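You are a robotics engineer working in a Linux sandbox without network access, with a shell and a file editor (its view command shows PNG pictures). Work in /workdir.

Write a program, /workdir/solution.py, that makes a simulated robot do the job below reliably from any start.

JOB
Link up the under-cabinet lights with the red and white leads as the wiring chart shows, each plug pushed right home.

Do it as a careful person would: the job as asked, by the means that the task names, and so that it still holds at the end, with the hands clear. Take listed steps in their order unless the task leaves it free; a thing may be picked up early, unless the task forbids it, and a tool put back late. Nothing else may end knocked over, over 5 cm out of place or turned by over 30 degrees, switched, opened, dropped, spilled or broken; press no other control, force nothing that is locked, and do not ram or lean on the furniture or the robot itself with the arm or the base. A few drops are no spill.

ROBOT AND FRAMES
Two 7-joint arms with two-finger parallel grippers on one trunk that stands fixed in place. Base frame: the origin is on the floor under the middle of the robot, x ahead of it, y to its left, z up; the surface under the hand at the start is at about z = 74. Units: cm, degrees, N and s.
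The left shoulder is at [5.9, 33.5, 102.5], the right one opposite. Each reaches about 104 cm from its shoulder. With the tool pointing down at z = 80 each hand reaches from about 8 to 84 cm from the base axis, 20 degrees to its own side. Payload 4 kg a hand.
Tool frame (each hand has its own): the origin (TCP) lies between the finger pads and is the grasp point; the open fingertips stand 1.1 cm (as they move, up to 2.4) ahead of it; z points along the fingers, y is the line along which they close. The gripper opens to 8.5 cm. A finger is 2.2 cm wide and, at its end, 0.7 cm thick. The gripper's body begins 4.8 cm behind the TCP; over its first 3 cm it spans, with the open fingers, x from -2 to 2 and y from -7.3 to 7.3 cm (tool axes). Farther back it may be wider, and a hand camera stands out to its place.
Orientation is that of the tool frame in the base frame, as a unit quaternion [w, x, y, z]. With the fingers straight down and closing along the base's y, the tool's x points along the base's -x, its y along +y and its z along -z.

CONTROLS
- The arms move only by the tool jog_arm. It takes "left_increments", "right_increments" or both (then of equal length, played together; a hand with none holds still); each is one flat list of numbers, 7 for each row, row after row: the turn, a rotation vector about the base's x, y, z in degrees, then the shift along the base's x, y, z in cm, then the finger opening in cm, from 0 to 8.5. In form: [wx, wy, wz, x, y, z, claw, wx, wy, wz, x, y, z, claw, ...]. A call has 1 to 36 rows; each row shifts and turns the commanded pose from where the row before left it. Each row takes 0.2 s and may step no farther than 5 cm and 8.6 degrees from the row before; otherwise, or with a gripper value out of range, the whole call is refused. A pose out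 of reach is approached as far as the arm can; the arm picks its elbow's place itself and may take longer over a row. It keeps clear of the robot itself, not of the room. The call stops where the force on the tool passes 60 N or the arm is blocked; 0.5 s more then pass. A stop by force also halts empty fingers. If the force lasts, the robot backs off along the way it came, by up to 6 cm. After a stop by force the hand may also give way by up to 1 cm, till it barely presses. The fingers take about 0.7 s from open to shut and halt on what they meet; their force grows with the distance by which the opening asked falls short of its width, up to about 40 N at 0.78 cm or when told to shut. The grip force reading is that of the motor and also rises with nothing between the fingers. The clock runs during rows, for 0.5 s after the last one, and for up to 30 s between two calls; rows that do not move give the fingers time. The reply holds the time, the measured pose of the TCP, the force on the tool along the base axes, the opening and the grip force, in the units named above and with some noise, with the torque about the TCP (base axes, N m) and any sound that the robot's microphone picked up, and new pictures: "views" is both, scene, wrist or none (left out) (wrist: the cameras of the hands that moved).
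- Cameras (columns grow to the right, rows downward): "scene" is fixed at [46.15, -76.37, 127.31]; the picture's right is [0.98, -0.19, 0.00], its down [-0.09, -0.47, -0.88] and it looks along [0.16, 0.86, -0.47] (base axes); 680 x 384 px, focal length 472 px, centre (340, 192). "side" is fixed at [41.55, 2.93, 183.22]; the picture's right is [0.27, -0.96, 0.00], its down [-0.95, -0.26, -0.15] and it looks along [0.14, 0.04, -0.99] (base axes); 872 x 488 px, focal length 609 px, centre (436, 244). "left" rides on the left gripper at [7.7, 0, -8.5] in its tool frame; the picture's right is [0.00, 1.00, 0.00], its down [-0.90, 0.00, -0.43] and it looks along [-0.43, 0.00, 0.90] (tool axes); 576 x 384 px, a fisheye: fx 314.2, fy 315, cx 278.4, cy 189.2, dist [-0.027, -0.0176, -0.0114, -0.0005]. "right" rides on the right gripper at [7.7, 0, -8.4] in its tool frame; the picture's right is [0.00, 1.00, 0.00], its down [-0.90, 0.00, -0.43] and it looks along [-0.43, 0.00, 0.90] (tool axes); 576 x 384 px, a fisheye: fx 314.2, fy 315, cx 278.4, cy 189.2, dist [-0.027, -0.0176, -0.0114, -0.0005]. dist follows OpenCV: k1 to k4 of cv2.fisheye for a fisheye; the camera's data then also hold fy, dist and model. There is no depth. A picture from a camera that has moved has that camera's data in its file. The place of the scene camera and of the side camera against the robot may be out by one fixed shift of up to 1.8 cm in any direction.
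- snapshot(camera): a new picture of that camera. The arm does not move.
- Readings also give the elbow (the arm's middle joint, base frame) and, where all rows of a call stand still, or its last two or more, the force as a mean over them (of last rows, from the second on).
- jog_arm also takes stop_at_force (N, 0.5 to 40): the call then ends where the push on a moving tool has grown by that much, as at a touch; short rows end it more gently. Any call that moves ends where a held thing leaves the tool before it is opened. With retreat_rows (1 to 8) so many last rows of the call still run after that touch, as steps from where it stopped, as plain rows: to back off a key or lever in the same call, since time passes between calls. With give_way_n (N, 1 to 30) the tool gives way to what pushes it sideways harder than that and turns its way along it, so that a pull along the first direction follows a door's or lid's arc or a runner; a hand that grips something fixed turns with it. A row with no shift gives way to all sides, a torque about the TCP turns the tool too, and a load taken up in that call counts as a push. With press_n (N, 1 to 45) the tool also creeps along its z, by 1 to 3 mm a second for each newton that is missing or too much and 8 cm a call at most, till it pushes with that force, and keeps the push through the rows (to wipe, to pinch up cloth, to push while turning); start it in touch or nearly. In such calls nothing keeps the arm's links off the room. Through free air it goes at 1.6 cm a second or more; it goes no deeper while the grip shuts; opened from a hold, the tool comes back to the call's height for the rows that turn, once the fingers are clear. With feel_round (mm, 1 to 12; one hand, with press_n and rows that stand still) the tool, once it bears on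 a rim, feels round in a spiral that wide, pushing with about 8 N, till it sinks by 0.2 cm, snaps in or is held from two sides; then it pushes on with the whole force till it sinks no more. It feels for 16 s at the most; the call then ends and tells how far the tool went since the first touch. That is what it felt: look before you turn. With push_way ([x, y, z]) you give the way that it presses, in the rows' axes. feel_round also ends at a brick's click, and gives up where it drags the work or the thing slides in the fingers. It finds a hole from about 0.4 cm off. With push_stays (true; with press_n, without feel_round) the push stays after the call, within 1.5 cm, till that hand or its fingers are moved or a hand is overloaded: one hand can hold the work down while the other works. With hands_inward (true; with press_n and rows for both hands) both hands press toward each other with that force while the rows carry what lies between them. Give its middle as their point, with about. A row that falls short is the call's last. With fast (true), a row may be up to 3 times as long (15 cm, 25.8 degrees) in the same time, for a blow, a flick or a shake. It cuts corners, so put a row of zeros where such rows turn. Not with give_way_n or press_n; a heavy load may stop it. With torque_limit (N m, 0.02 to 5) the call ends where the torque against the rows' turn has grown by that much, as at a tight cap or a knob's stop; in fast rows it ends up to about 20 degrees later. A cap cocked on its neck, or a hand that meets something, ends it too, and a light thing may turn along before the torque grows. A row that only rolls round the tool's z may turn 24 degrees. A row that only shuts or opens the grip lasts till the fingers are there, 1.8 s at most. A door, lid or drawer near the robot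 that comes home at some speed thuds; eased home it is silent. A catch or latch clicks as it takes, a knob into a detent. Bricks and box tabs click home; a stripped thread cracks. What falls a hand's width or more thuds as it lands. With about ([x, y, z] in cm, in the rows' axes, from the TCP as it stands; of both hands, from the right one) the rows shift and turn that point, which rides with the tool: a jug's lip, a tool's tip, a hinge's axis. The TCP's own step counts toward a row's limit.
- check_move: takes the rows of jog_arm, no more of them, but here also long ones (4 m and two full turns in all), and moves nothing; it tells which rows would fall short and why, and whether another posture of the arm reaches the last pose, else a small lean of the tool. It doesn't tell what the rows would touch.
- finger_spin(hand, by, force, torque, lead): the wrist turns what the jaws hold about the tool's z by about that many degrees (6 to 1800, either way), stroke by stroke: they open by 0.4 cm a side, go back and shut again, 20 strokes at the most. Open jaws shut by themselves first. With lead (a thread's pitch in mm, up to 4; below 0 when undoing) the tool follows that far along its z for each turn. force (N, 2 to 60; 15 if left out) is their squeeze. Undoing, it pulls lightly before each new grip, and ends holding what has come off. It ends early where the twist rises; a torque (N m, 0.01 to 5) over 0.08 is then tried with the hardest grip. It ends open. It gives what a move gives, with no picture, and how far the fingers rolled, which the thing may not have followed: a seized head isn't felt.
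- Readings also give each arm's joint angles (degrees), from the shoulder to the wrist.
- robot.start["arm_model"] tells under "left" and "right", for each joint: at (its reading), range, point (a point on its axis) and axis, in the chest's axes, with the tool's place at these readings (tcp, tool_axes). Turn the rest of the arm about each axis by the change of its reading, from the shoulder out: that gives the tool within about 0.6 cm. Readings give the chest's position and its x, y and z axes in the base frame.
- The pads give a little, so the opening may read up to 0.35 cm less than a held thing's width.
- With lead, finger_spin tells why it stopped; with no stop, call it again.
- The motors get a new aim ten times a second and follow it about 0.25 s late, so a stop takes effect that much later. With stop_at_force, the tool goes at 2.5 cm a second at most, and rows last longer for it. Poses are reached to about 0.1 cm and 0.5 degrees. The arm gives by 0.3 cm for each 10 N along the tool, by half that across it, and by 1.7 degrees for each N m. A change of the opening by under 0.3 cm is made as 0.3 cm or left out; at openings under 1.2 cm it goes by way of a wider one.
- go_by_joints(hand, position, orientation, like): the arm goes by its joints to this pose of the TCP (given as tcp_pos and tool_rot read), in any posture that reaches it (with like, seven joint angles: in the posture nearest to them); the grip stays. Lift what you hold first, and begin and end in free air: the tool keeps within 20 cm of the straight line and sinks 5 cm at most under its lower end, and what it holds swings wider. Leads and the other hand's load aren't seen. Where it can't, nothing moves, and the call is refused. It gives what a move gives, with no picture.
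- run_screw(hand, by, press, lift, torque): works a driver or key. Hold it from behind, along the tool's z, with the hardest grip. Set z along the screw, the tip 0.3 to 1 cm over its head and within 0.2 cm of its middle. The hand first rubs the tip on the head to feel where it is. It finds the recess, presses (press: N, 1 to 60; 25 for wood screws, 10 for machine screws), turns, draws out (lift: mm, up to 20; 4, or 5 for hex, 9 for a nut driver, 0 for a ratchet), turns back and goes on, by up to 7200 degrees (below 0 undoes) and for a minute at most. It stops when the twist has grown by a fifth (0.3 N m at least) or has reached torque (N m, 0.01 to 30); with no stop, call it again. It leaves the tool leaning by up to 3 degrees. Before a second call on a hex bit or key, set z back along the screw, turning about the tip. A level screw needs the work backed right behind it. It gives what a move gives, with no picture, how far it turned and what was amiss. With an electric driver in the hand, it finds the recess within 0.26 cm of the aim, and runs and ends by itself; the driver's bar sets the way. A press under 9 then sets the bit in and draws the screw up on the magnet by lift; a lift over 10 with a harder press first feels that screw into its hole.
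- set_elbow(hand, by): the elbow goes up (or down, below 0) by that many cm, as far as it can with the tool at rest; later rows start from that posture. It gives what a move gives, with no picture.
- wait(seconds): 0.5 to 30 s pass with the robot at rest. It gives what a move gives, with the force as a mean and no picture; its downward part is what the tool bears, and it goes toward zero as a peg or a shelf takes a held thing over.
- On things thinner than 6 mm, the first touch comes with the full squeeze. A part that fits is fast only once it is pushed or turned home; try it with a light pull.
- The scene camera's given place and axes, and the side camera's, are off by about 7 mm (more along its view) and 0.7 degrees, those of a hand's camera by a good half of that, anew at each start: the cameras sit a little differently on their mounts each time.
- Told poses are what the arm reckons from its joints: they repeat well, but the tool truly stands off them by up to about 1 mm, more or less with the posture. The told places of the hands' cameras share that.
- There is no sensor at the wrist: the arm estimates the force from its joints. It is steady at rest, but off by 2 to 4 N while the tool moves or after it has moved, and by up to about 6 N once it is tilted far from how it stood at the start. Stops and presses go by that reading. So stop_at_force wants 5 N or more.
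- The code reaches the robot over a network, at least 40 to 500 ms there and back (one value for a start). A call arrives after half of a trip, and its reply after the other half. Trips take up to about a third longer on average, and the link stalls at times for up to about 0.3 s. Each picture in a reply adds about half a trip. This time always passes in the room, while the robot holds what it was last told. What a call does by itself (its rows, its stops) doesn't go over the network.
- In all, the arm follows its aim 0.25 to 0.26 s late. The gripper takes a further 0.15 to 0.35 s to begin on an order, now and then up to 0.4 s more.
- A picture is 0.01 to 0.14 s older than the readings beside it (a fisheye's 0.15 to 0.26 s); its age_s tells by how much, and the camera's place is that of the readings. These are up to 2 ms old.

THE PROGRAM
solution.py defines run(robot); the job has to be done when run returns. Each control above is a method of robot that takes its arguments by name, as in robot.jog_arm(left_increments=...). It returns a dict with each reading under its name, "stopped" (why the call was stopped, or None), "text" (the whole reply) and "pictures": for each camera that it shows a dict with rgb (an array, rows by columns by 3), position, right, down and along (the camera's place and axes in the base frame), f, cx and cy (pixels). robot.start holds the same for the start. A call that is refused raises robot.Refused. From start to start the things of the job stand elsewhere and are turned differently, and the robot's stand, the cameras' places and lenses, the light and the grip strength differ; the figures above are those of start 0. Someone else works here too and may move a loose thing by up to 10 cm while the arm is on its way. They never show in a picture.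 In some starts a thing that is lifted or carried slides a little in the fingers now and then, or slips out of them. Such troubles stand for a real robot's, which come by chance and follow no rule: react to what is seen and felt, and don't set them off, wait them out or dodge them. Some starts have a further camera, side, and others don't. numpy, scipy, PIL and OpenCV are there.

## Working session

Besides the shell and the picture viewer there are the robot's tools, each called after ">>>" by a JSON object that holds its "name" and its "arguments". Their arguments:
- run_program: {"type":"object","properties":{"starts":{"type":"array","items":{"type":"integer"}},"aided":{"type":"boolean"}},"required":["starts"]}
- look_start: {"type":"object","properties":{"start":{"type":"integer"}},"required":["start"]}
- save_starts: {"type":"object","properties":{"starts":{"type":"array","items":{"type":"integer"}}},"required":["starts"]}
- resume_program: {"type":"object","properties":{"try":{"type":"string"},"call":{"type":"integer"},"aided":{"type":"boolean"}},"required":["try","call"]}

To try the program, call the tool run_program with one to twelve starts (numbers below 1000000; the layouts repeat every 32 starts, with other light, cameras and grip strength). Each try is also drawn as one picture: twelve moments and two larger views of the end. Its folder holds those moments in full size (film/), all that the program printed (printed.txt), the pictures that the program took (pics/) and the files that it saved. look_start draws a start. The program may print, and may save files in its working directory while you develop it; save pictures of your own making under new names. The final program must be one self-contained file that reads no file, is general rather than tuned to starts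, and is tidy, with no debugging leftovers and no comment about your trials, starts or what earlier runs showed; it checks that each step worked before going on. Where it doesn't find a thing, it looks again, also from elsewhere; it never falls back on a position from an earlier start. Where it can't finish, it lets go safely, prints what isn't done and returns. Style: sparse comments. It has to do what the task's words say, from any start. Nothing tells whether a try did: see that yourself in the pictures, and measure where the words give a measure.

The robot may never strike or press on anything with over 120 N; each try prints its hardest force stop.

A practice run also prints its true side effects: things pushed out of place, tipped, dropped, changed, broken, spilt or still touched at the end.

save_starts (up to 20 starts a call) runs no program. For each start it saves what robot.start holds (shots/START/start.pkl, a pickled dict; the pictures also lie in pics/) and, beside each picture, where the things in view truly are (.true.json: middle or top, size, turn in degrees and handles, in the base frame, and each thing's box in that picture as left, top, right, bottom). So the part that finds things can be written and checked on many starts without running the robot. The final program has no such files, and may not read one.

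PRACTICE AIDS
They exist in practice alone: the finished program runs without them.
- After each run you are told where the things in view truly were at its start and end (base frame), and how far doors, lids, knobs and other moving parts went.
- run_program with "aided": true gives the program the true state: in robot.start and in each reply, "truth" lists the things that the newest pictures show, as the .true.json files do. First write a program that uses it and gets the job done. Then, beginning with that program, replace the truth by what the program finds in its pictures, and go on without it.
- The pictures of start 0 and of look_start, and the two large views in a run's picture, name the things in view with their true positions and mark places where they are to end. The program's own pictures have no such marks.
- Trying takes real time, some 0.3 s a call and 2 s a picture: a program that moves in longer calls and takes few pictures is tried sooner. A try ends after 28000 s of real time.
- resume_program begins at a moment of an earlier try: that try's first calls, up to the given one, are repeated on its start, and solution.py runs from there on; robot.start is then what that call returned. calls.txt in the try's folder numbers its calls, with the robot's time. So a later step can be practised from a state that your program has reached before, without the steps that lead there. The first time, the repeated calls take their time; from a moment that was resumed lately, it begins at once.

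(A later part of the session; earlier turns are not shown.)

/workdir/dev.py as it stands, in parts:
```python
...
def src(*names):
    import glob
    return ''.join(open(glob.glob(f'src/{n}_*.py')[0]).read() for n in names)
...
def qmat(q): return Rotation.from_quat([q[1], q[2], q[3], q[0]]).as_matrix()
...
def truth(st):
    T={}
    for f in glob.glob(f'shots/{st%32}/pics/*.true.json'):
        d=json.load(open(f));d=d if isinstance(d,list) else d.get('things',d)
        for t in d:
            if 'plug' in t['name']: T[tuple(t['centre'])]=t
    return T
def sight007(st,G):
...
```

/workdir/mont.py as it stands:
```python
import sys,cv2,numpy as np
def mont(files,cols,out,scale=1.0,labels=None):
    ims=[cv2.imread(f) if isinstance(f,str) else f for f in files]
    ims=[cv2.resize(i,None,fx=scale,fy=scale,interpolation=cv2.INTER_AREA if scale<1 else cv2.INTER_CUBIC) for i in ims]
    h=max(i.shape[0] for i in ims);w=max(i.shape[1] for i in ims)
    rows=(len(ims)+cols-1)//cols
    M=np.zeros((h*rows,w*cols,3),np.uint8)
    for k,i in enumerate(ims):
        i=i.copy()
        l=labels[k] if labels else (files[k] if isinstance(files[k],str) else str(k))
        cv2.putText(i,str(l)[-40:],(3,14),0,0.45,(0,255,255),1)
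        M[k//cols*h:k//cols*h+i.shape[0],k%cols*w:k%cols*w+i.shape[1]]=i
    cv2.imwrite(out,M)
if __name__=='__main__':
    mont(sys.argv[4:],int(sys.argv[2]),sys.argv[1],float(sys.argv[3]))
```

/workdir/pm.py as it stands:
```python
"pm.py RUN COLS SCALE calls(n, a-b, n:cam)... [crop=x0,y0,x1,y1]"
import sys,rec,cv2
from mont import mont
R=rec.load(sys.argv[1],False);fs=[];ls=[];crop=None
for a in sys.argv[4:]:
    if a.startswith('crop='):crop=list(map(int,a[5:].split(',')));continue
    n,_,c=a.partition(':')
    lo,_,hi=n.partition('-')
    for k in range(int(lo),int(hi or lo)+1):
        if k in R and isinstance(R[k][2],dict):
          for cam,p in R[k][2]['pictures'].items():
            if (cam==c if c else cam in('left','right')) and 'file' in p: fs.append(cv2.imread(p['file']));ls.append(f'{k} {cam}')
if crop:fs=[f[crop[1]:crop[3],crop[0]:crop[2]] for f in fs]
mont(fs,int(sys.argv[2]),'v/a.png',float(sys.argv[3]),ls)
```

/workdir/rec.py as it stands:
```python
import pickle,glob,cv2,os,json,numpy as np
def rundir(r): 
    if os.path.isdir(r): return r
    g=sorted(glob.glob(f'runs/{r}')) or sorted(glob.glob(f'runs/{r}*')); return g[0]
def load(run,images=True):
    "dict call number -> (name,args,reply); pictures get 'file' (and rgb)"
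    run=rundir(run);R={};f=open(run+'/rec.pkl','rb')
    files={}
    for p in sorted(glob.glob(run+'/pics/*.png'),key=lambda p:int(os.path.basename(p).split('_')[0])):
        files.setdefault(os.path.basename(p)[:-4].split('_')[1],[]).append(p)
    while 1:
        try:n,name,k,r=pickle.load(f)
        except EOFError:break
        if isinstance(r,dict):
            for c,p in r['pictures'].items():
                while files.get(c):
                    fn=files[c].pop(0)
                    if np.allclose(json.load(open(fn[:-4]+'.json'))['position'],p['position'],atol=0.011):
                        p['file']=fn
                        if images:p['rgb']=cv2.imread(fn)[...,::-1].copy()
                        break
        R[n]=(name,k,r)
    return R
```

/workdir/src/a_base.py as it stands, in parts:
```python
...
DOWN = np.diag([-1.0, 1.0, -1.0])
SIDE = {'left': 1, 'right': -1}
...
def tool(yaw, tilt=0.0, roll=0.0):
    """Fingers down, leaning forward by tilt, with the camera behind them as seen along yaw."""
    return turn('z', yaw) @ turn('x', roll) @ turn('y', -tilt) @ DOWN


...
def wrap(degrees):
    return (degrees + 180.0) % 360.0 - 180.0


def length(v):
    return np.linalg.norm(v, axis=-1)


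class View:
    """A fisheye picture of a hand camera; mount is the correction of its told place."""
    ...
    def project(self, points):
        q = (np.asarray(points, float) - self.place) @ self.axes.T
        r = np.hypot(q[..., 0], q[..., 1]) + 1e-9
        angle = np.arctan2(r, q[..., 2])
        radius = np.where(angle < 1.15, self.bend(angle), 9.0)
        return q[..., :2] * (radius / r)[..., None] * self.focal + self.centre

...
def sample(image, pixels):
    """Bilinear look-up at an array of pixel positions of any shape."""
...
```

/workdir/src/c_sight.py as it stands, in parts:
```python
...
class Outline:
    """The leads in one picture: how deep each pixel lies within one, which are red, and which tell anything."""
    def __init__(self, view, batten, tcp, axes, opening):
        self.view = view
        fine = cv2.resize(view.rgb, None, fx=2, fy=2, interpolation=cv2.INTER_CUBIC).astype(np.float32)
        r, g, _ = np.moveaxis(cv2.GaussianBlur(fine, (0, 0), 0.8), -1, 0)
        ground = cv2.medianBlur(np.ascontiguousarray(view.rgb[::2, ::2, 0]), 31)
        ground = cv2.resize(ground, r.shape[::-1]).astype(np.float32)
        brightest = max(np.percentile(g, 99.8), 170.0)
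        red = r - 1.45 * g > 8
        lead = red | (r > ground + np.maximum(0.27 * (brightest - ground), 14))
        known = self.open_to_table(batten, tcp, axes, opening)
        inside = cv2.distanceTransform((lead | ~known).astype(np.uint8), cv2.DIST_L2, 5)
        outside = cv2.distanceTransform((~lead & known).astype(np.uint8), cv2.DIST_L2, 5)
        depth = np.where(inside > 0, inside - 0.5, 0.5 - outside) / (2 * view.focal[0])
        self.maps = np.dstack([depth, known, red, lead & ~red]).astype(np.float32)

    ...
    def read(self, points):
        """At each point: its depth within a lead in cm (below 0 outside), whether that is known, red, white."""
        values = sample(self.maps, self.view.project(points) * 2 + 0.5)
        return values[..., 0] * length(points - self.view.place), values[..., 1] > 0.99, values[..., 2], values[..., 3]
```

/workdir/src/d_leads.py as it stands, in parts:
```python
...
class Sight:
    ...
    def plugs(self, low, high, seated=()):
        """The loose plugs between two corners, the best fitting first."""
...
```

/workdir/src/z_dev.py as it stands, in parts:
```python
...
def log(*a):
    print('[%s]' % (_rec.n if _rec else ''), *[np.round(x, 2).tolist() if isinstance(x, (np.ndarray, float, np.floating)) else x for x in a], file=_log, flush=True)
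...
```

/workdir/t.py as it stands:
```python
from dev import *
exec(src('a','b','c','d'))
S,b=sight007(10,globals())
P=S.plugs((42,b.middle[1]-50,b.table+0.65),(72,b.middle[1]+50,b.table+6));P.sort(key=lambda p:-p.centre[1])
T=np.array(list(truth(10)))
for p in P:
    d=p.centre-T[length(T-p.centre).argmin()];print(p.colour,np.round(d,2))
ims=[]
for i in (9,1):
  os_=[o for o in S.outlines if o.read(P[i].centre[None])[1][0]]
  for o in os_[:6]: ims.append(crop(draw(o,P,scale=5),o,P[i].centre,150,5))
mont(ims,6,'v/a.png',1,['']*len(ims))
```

View /workdir/v/a.png

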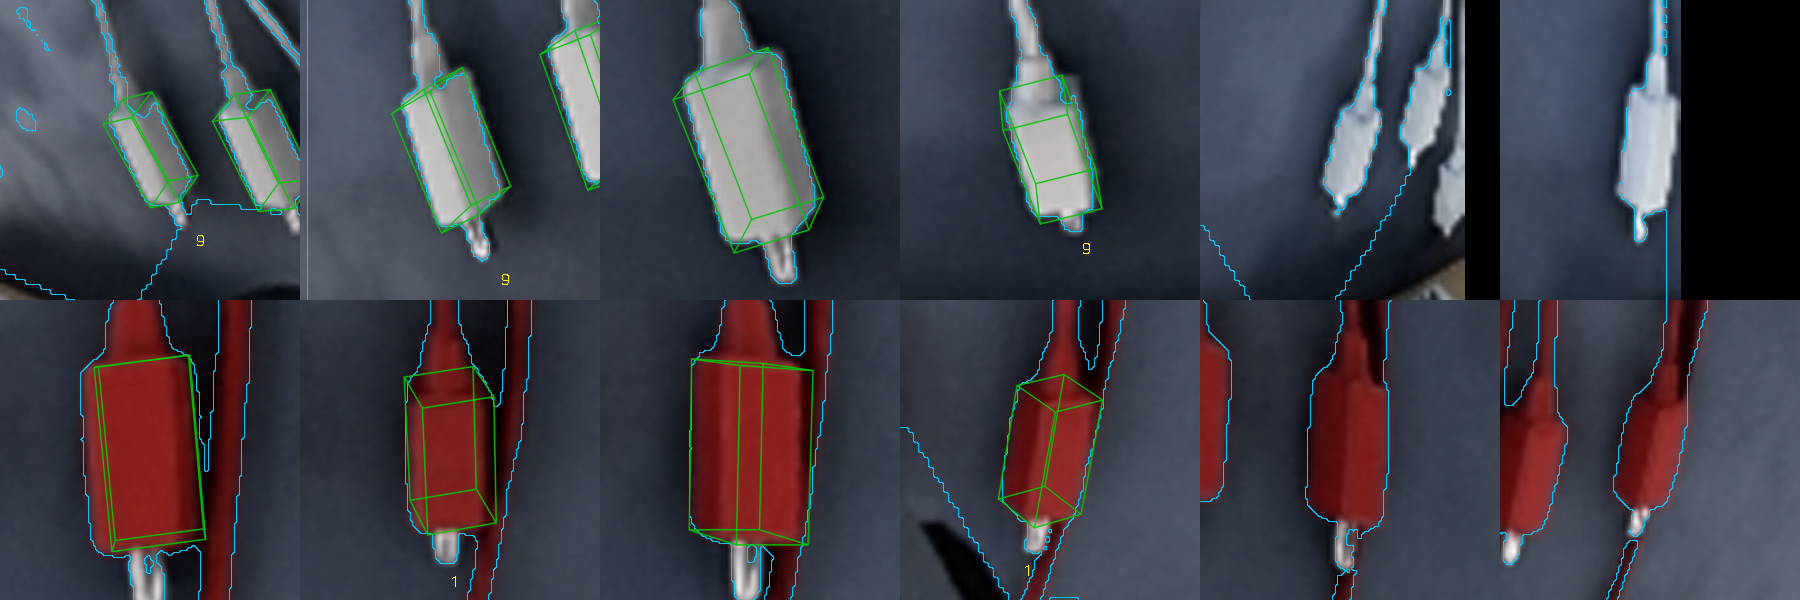

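```bash
cd /workdir && python - <<'E'
s=open('src/c_sight.py').read()
s=s.replace("""        lead = red | (r > ground + np.maximum(0.27 * (brightest - ground), 14))
""","""        shade = np.minimum(ground, cv2.erode(r, np.ones((15, 15))))
        lead = red | (r > np.maximum(shade + 0.24 * (brightest - shade), 1.08 * ground + 5))
""")
open('src/c_sight.py','w').write(s)
E
cat > t2.py <<'E'
from dev import *
exec(src('a','b','c','d'))
for st in (0,3,7,10,12,14,20,22,26,31):
    S,b=sight007(st,globals())
    P=S.plugs((42,b.middle[1]-50,b.table+0.65),(72,b.middle[1]+50,b.table+6));P.sort(key=lambda p:-p.centre[1])
    T=np.array(list(truth(st)))
    D=np.array([p.centre-T[length(T-p.centre).argmin()] for p in P]);ok=length(D)<1
    w=np.array([p.colour=='white' for p in P]);z=np.array([p.centre[2]-b.table for p in P]);c=np.array([p.cost for p in P]);pit=np.degrees([p.way[2] for p in P])
    print(st,len(P),w.sum(),'err',np.round(D[ok].mean(0),2),np.round(D[ok].std(0),2),'z red',np.round(z[~w],2),'white',np.round(z[w],2),'cost',np.round(c.max(),3),'pitch',np.round(np.abs(pit).max()))
E
python t2.py; python t.py >/dev/null
```

```text
0 14 8 err [ 0.06 -0.06  0.05] [0.04 0.04 0.06] z red [0.63 0.62 0.66 0.62 0.64 0.62] white [0.68 0.69 0.76 0.73 0.81 0.75 0.64 0.73] cost 0.068 pitch 3.0
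3 14 8 err [-0.04 -0.02  0.01] [0.04 0.02 0.05] z red [0.6  0.61 0.62 0.6  0.63 0.62] white [0.7  0.7  0.67 0.63 0.66 0.64 0.65 0.67] cost 0.058 pitch 4.0
7 14 8 err [-0.07 -0.15  0.02] [0.03 0.03 0.04] z red [0.62 0.63 0.63 0.64 0.63 0.65] white [0.76 0.68 0.79 0.72 0.67 0.68 0.74 0.66] cost 0.052 pitch 4.0
10 14 8 err [-0.14  0.01  0.09] [0.03 0.04 0.06] z red [0.7  0.61 0.72 0.64 0.69 0.69] white [0.77 0.79 0.8  0.76 0.73 0.74 0.71 0.7 ] cost 0.044 pitch 4.0
12 14 8 err [ 0.01 -0.17  0.06] [0.06 0.03 0.07] z red [0.6  0.56 0.61 0.65 0.62 0.66] white [0.76 0.75 0.72 0.77 0.73 0.82 0.78 0.99] cost 0.205 pitch 4.0
14 14 8 err [0.14 0.1  0.04] [0.07 0.03 0.03] z red [0.64 0.6  0.62 0.64 0.64 0.63] white [0.7  0.7  0.68 0.65 0.63 0.68 0.63 0.69] cost 0.116 pitch 5.0
20 14 8 err [-0.04  0.07  0.05] [0.04 0.03 0.06] z red [0.61 0.63 0.62 0.71 0.66 0.69] white [0.68 0.73 0.7  0.68 0.7  0.69 0.68 0.68] cost 0.034 pitch 6.0
22 14 8 err [0.07 0.03 0.07] [0.05 0.03 0.06] z red [0.63 0.66 0.61 0.6  0.62 0.66] white [0.76 0.73 0.75 0.74 0.76 0.78 0.79 0.77] cost 0.062 pitch 3.0
26 14 8 err [0.01 0.09 0.06] [0.03 0.03 0.04] z red [0.6  0.6  0.65 0.65 0.68 0.7 ] white [0.71 0.71 0.7  0.67 0.67 0.65 0.68 0.67] cost 0.027 pitch 3.0
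31 14 8 err [-0.11  0.02  0.07] [0.03 0.03 0.05] z red [0.6  0.64 0.64 0.65 0.68 0.65] white [0.73 0.73 0.77 0.71 0.71 0.72 0.63 0.64] cost 0.024 pitch 3.0
```

View /workdir/v/a.png

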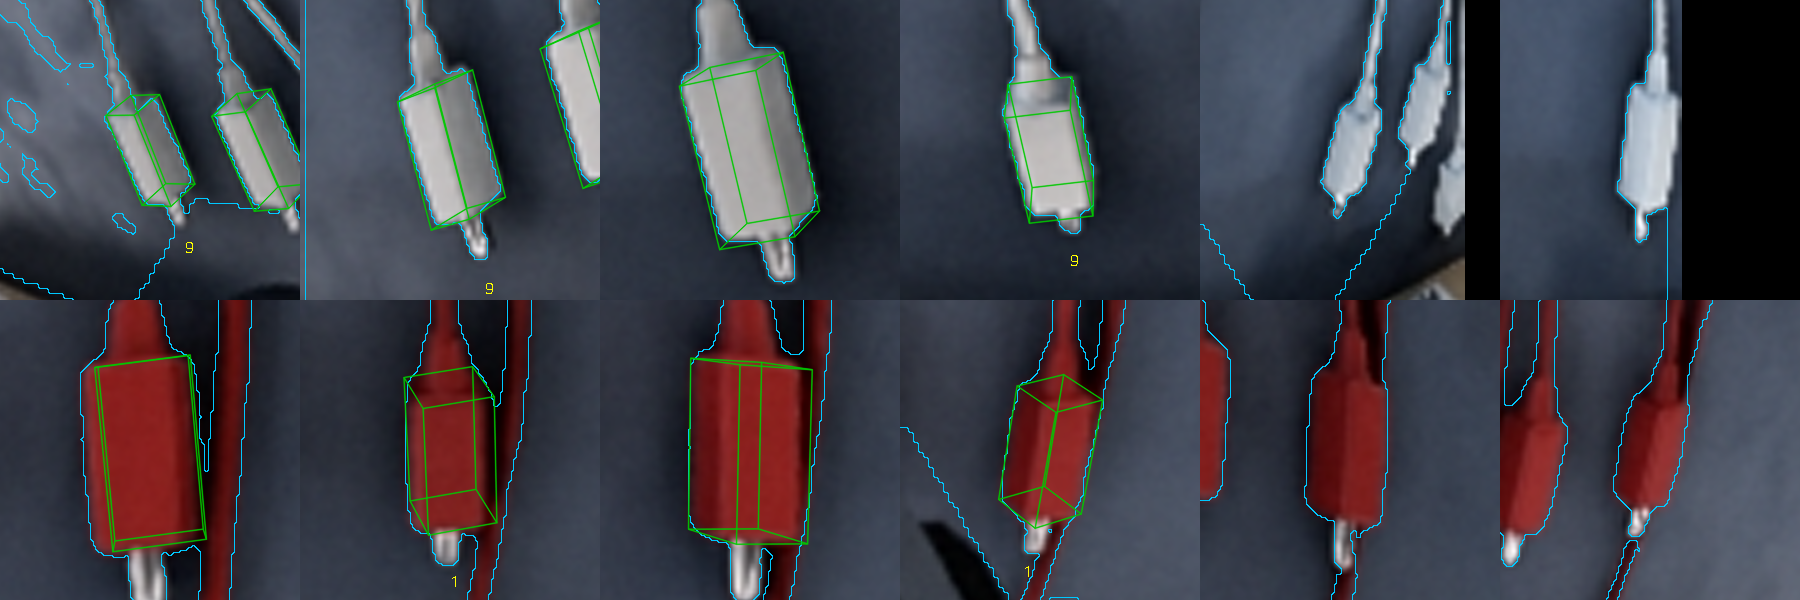

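```bash
cd /workdir && cat > t.py <<'E'
from dev import *
exec(src('a','b','c','d'))
cal=pickle.load(open('v/cal007.pkl','rb'));R=rec.load('007_start0')
ims=[]
for n in (39,45):
    r=R[n][2];v=View(r['pictures']['right'],'right',cal[0][1]['right'])
    tcp=np.array(r['left_tcp_pos']);A=qmat(r['left_tool_rot'])
    u=A[:,1] if abs(A[0,1])>.7 else A[:,0]
    g=np.arange(-9,9,0.025);z=np.arange(-14,4,0.025)
    im=sample(v.rgb,v.project(tcp+g[None,:,None]*u+z[:,None,None]*A[:,2]))[...,::-1].copy()
    im=np.clip(im*1.8,0,255).astype(np.uint8)
    for k in range(0,720,40): im[k,::4]=(0,255,0);im[::4,k]=(0,255,0)
    im[560,:]=(0,0,255);im[:,360]=(0,0,255)
    ims.append(im);print(r['left_gripper_width'])
mont(ims,2,'v/b.png',1,['',''])
E
python t.py; python pm.py 006_start0 3 1.0 107 125 197 210 222 36
```

```text
2.76
2.83
```

View /workdir/v/b.png

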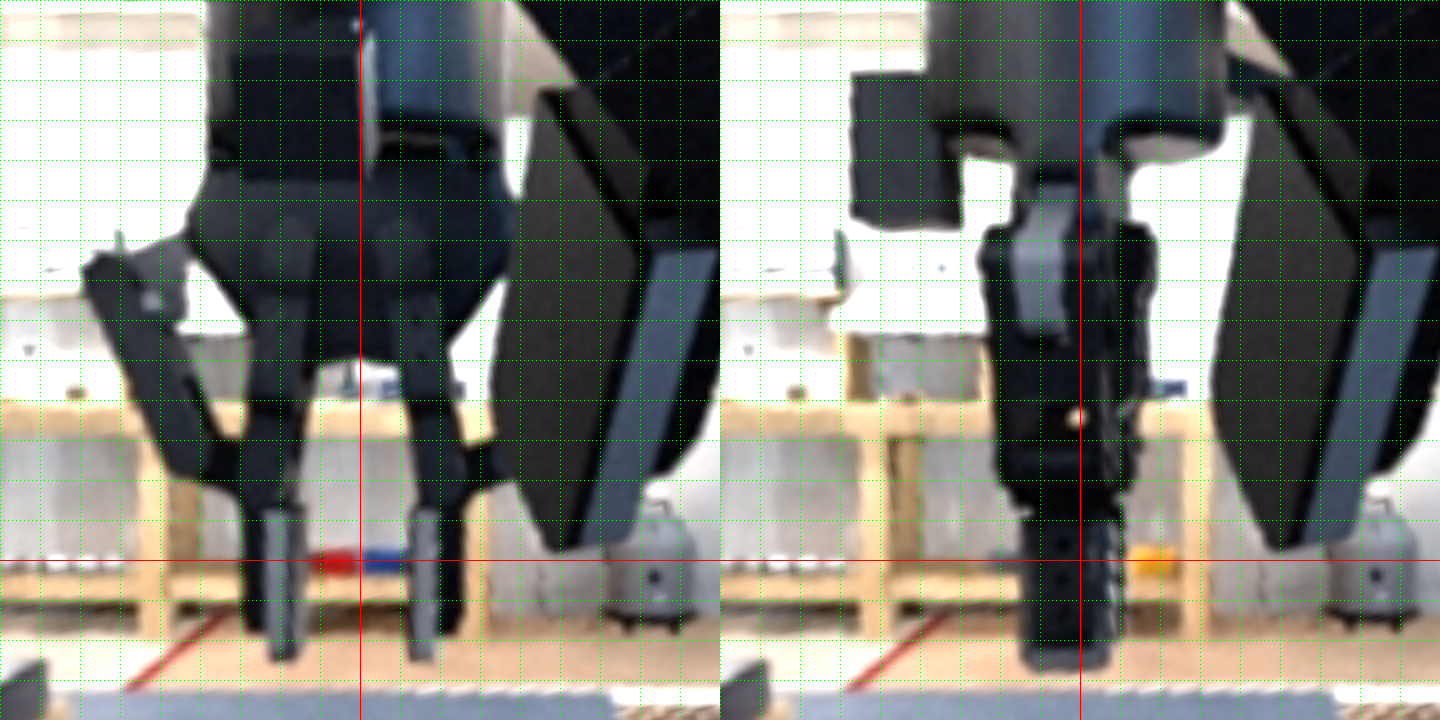

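View /workdir/v/a.png

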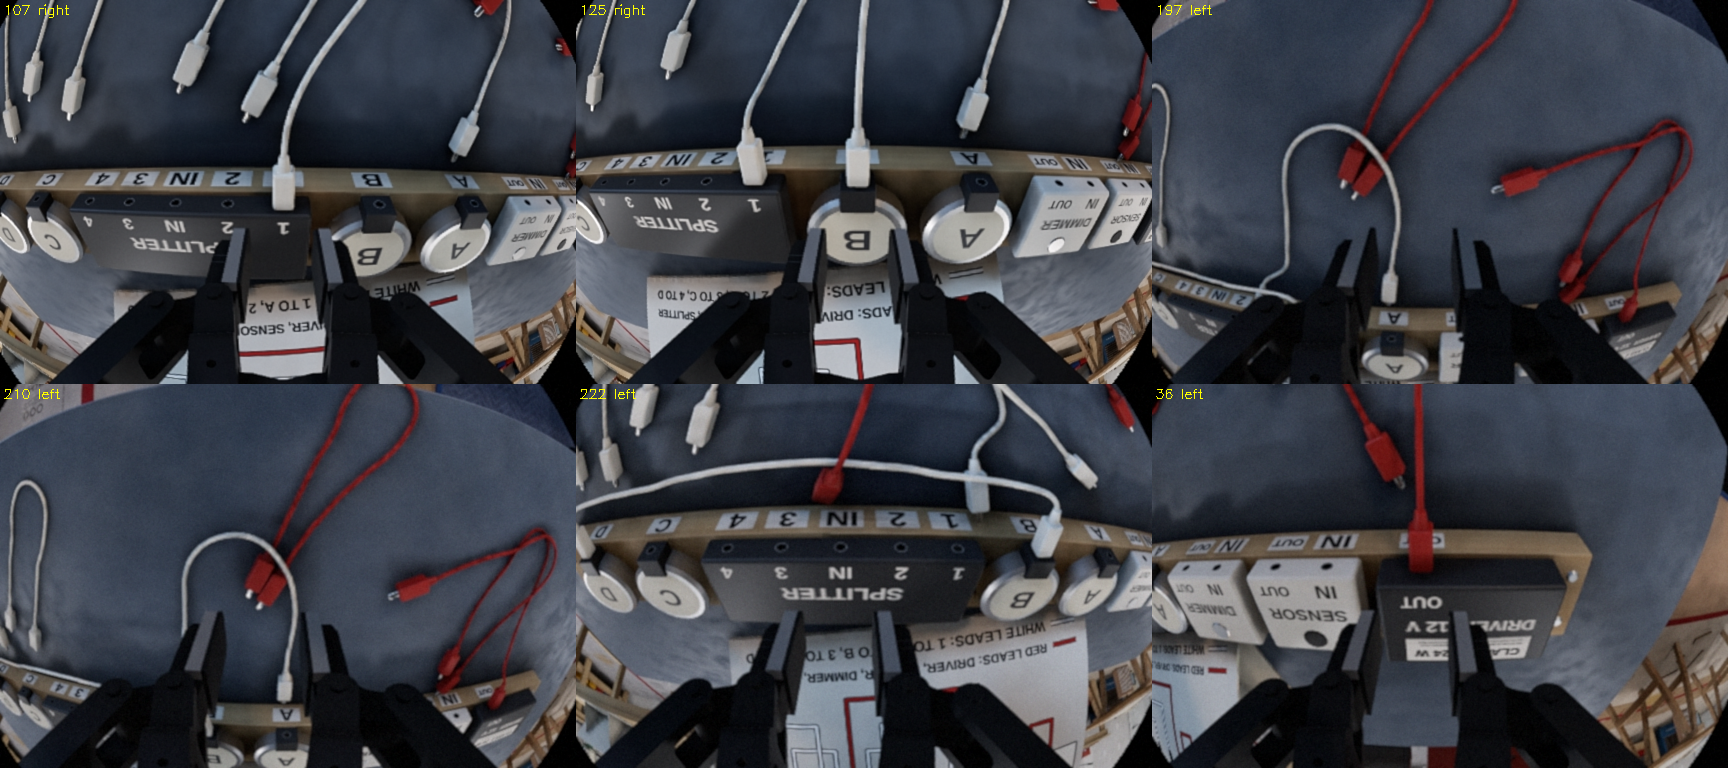

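```bash
cd /workdir && cat > src/e_arm.py <<'E'


OPEN, SHUT = 8.5, 0.0


def pose(point, yaw=0.0, tilt=0.0, roll=0.0):
    return np.r_[point, yaw, tilt, roll]


def shifted(start, shift):
    return start + np.r_[shift, 0, 0, 0]


def own_yaw(hand, yaw):
    """The same heading within the wrist's range, which lies mostly to the hand's own side."""
    return wrap(yaw - 70 * SIDE[hand]) + 70 * SIDE[hand]


class Arm:
    """Poses are x, y, z, yaw, tilt, roll; aim is the commanded one, from which the next increments count."""

    def __init__(self, robot, hand):
        self.robot, self.hand = robot, hand
        self.mount, self.claw, self.parked, self.sounds = np.zeros(6), OPEN, False, ''
        self.read(robot.start)
        self.aim = self.pose

    def read(self, reply):
        self.reply = reply
        w, x, y, z = reply[self.hand + '_tool_rot']
        self.axes = Rotation.from_quat([x, y, z, w]).as_matrix()
        yaw, roll, tilt = Rotation.from_matrix(self.axes @ DOWN).as_euler('ZXY', degrees=True)
        self.pose = pose(reply[self.hand + '_tcp_pos'], own_yaw(self.hand, yaw), -tilt, roll)
        self.width = reply[self.hand + '_gripper_width']
        self.force = np.array(reply[self.hand + '_ft_force'])

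    def rows(self, poses, step, swing):
        rows, last = [], self.aim
        for goal in poses:
            count = int(max(length(goal[:3] - last[:3]) / step, np.abs(goal[3:] - last[3:]).sum() / swing)) + 1
            for here in np.linspace(last, goal, count + 1)[1:]:
                spin = Rotation.from_matrix(tool(*here[3:]) @ tool(*last[3:]).T).as_rotvec(degrees=True)
                rows.append([*spin, *(here[:3] - last[:3]), self.claw])
                last = here
        return rows

    def flat(self, rows):
        return {self.hand + '_increments': [float(value) for row in rows for value in row]}

    def reaches(self, *poses):
        try:
            return 'every row is in reach' in self.robot.check_move(**self.flat(self.rows(poses, 25, 45)))['text']
        except self.robot.Refused:
            return False

    def go(self, *poses, claw=None, step=4.0, still=1, look=False, loaded=False, **how):
        """Move through the poses; False if the move was stopped or fell short."""
        self.claw = self.claw if claw is None else claw
        self.parked = False
        rows = self.rows(poses, step, 7.5) + [[0] * 6 + [self.claw]] * (4 if look else still)
        while rows:
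            now, rows = rows[:36], rows[36:]
            self.read(self.robot.jog_arm(**self.flat(now), views='wrist' if look else 'none', **how))
            self.sounds += ''.join(line for line in self.reply['text'].splitlines() if line.startswith('heard'))
            if self.reply['stopped']:
                break
        goal = poses[-1] if poses else self.aim
        off = max(length(self.pose[:3] - goal[:3]), 0.15 * np.abs(self.pose[3:] - goal[3:]).max())
        log(self.hand, 'go', goal, 'off', self.pose - goal, 'F', self.force, 'w', self.width, how or '', [l for l in self.reply['text'].splitlines() if not l.startswith(('left_', 'right_', 'chest', 'time', 'left joints', 'right joints', 'Pictures'))] or '')
        lost = self.reply['stopped'] or 'press_n' in how or (not loaded and off > (0.06 if look or still > 1 else 0.3))
        self.aim = self.pose if lost else goal
        return not self.reply['stopped'] and off < 0.5

    def view(self):
        picture = self.reply['pictures'].get(self.hand) or self.robot.snapshot(camera=self.hand)['pictures'][self.hand]
        return View(picture, self.hand, self.mount)

    def outline(self, batten):
        return Outline(self.view(), batten, self.pose[:3], self.axes, self.width)

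    def heard(self, sound):
        """Whether this sound came since it was last asked for."""
        came, self.sounds = sound in self.sounds, self.sounds.replace(sound, '')
        return came
E
grep -h -o "heard[^']*'" runs/006_start0/log.txt | sort | uniq -c; python - <<'E'
import sys; sys.path.insert(0,'/workdir')
import rec
R=rec.load('006_start0',False)
for n,(nm,k,r) in R.items():
    if isinstance(r,dict) and ('snap' in r['text'] or 'left the tool' in r['text']) : print(n,r['text']); print(r.keys()); break
for n in range(24,40):
    nm,k,r=R[n]; print(n,{a:(len(b)//7,round(sum(b[3::7]),2)) if 'incr' in a else b for a,b in k.items()},r['left_tcp_pos'],r['left_ft_force'],r['stopped'],'snap' in r['text'], r['time'])
E
```

```text
      1 heard: pop'
      4 heard: snap'
30 time: 72.2
left_tcp_pos: [70.52, 39.48, 80.29]
left_tool_rot: [0.098, -0.003, 0.995, 0.003]
left_ft_force: [-12.5, 3.1, 6.7]
left_mean force: [-12.55, 3.11, 6.78]
left_wrist_torque: [-0.1, 0.4, 0.25]
left_gripper_width: 1.27
left_grip_force: 40.2
left_joint angles: [-25.1, 58.8, -40.4, 71.9, 43.5, 52.4, 158.3]
left_elbow: [38.11, 48.79, 124.72]
right_tcp_pos: [49.97, -42.01, 95.01]
right_tool_rot: [0.001, 0.0, 1.0, -0.001]
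right_ft_force: [0.2, 0.1, 1.3]
right_mean force: [0.23, 0.09, 1.36]
right_wrist_torque: [-0.18, 0.14, 0.07]
right_gripper_width: 8.52
right_grip_force: 0.0
right_joint angles: [-40.7, 31.2, -44.8, 93.1, 23.8, 65.5, 170.0]
right_elbow: [21.79, -47.5, 138.69]
left joints allow a turn about the tool's z of: [20.0, -360.0]
chest position: [-0.03, -0.0, 102.48]
chest axes: [[1.0, 0.0, 0.0004], [0.0, 1.0, 0.0], [-0.0004, 0.0, 1.0]]
heard: snap
dict_keys(['stopped', 'text', 'time', 'left_tcp_pos', 'left_tool_rot', 'left_ft_force', 'left_mean force', 'left_wrist_torque', 'left_gripper_width', 'left_grip_force', 'left_joint angles', 'left_elbow', 'right_tcp_pos', 'right_tool_rot', 'right_ft_force', 'right_mean force', 'right_wrist_torque', 'right_gripper_width', 'right_grip_force', 'right_joint angles', 'right_elbow', "left joints allow a turn about the tool's z of", 'chest position', 'chest axes', 'heard', 'truth', 'pictures'])
24 {'left_increments': (4, 2.7), 'views': 'none'} [67.5, 39.35, 83.24] [-0.1, 1.6, -0.3] None False 61.1
25 {'left_increments': (6, 0.0), 'views': 'wrist'} [67.53, 39.3, 80.21] [-0.9, 0.3, -0.2] None False 62.9
26 {'left_increments': (3, 1.7), 'views': 'none'} [69.15, 39.31, 80.24] [-1.2, 1.5, 0.7] None False 64.2
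27 {'left_increments': (8, 0.7), 'views': 'none'} [69.75, 39.46, 80.26] [-2.9, 0.5, 0.6] None False 66.4
28 {'left_increments': (8, 0.6), 'views': 'none'} [70.0, 39.46, 80.27] [-12.2, 1.0, 3.1] None False 68.6
29 {'left_increments': (6, 0.4), 'views': 'none'} [70.18, 39.49, 80.3] [-16.7, 1.5, 5.4] None False 70.4
30 {'left_increments': (6, 0.3), 'views': 'none'} [70.52, 39.48, 80.29] [-12.5, 3.1, 6.7] None True 72.2
31 {'left_increments': (6, 0.3), 'views': 'none'} [70.55, 39.5, 80.29] [-17.8, 2.9, 7.9] None False 74.0
32 {'left_increments': (6, 0.3), 'views': 'none'} [70.56, 39.5, 80.3] [-24.3, 3.4, 9.8] None False 75.9
33 {'left_increments': (6, 0.3), 'views': 'none'} [70.57, 39.5, 80.31] [-29.3, 2.7, 11.8] None False 77.7
34 {'left_increments': (5, 0.0), 'views': 'wrist'} [70.57, 39.5, 80.32] [-29.1, 2.6, 11.9] None False 79.3
35 {'left_increments': (5, 0.0), 'views': 'none'} [70.57, 39.5, 80.32] [0.3, 1.3, 1.2] None False 82.2
36 {'left_increments': (6, -1.0), 'views': 'both'} [71.09, 39.31, 86.29] [1.3, 0.6, -0.5] None False 84.0
37 {'left_increments': (6, -4.67), 'views': 'wrist'} [66.4, 37.13, 87.94] [-0.5, 1.2, 0.5] None False 86.0
38 {'left_increments': (8, 1.57), 'views': 'wrist'} [67.89, 36.84, 81.77] [-0.3, 1.1, -2.1] None False 88.2
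39 {'left_increments': (6, 0.0), 'views': 'none'} [68.29, 36.82, 78.52] [-5.8, -0.2, 24.6] None False 90.2
```

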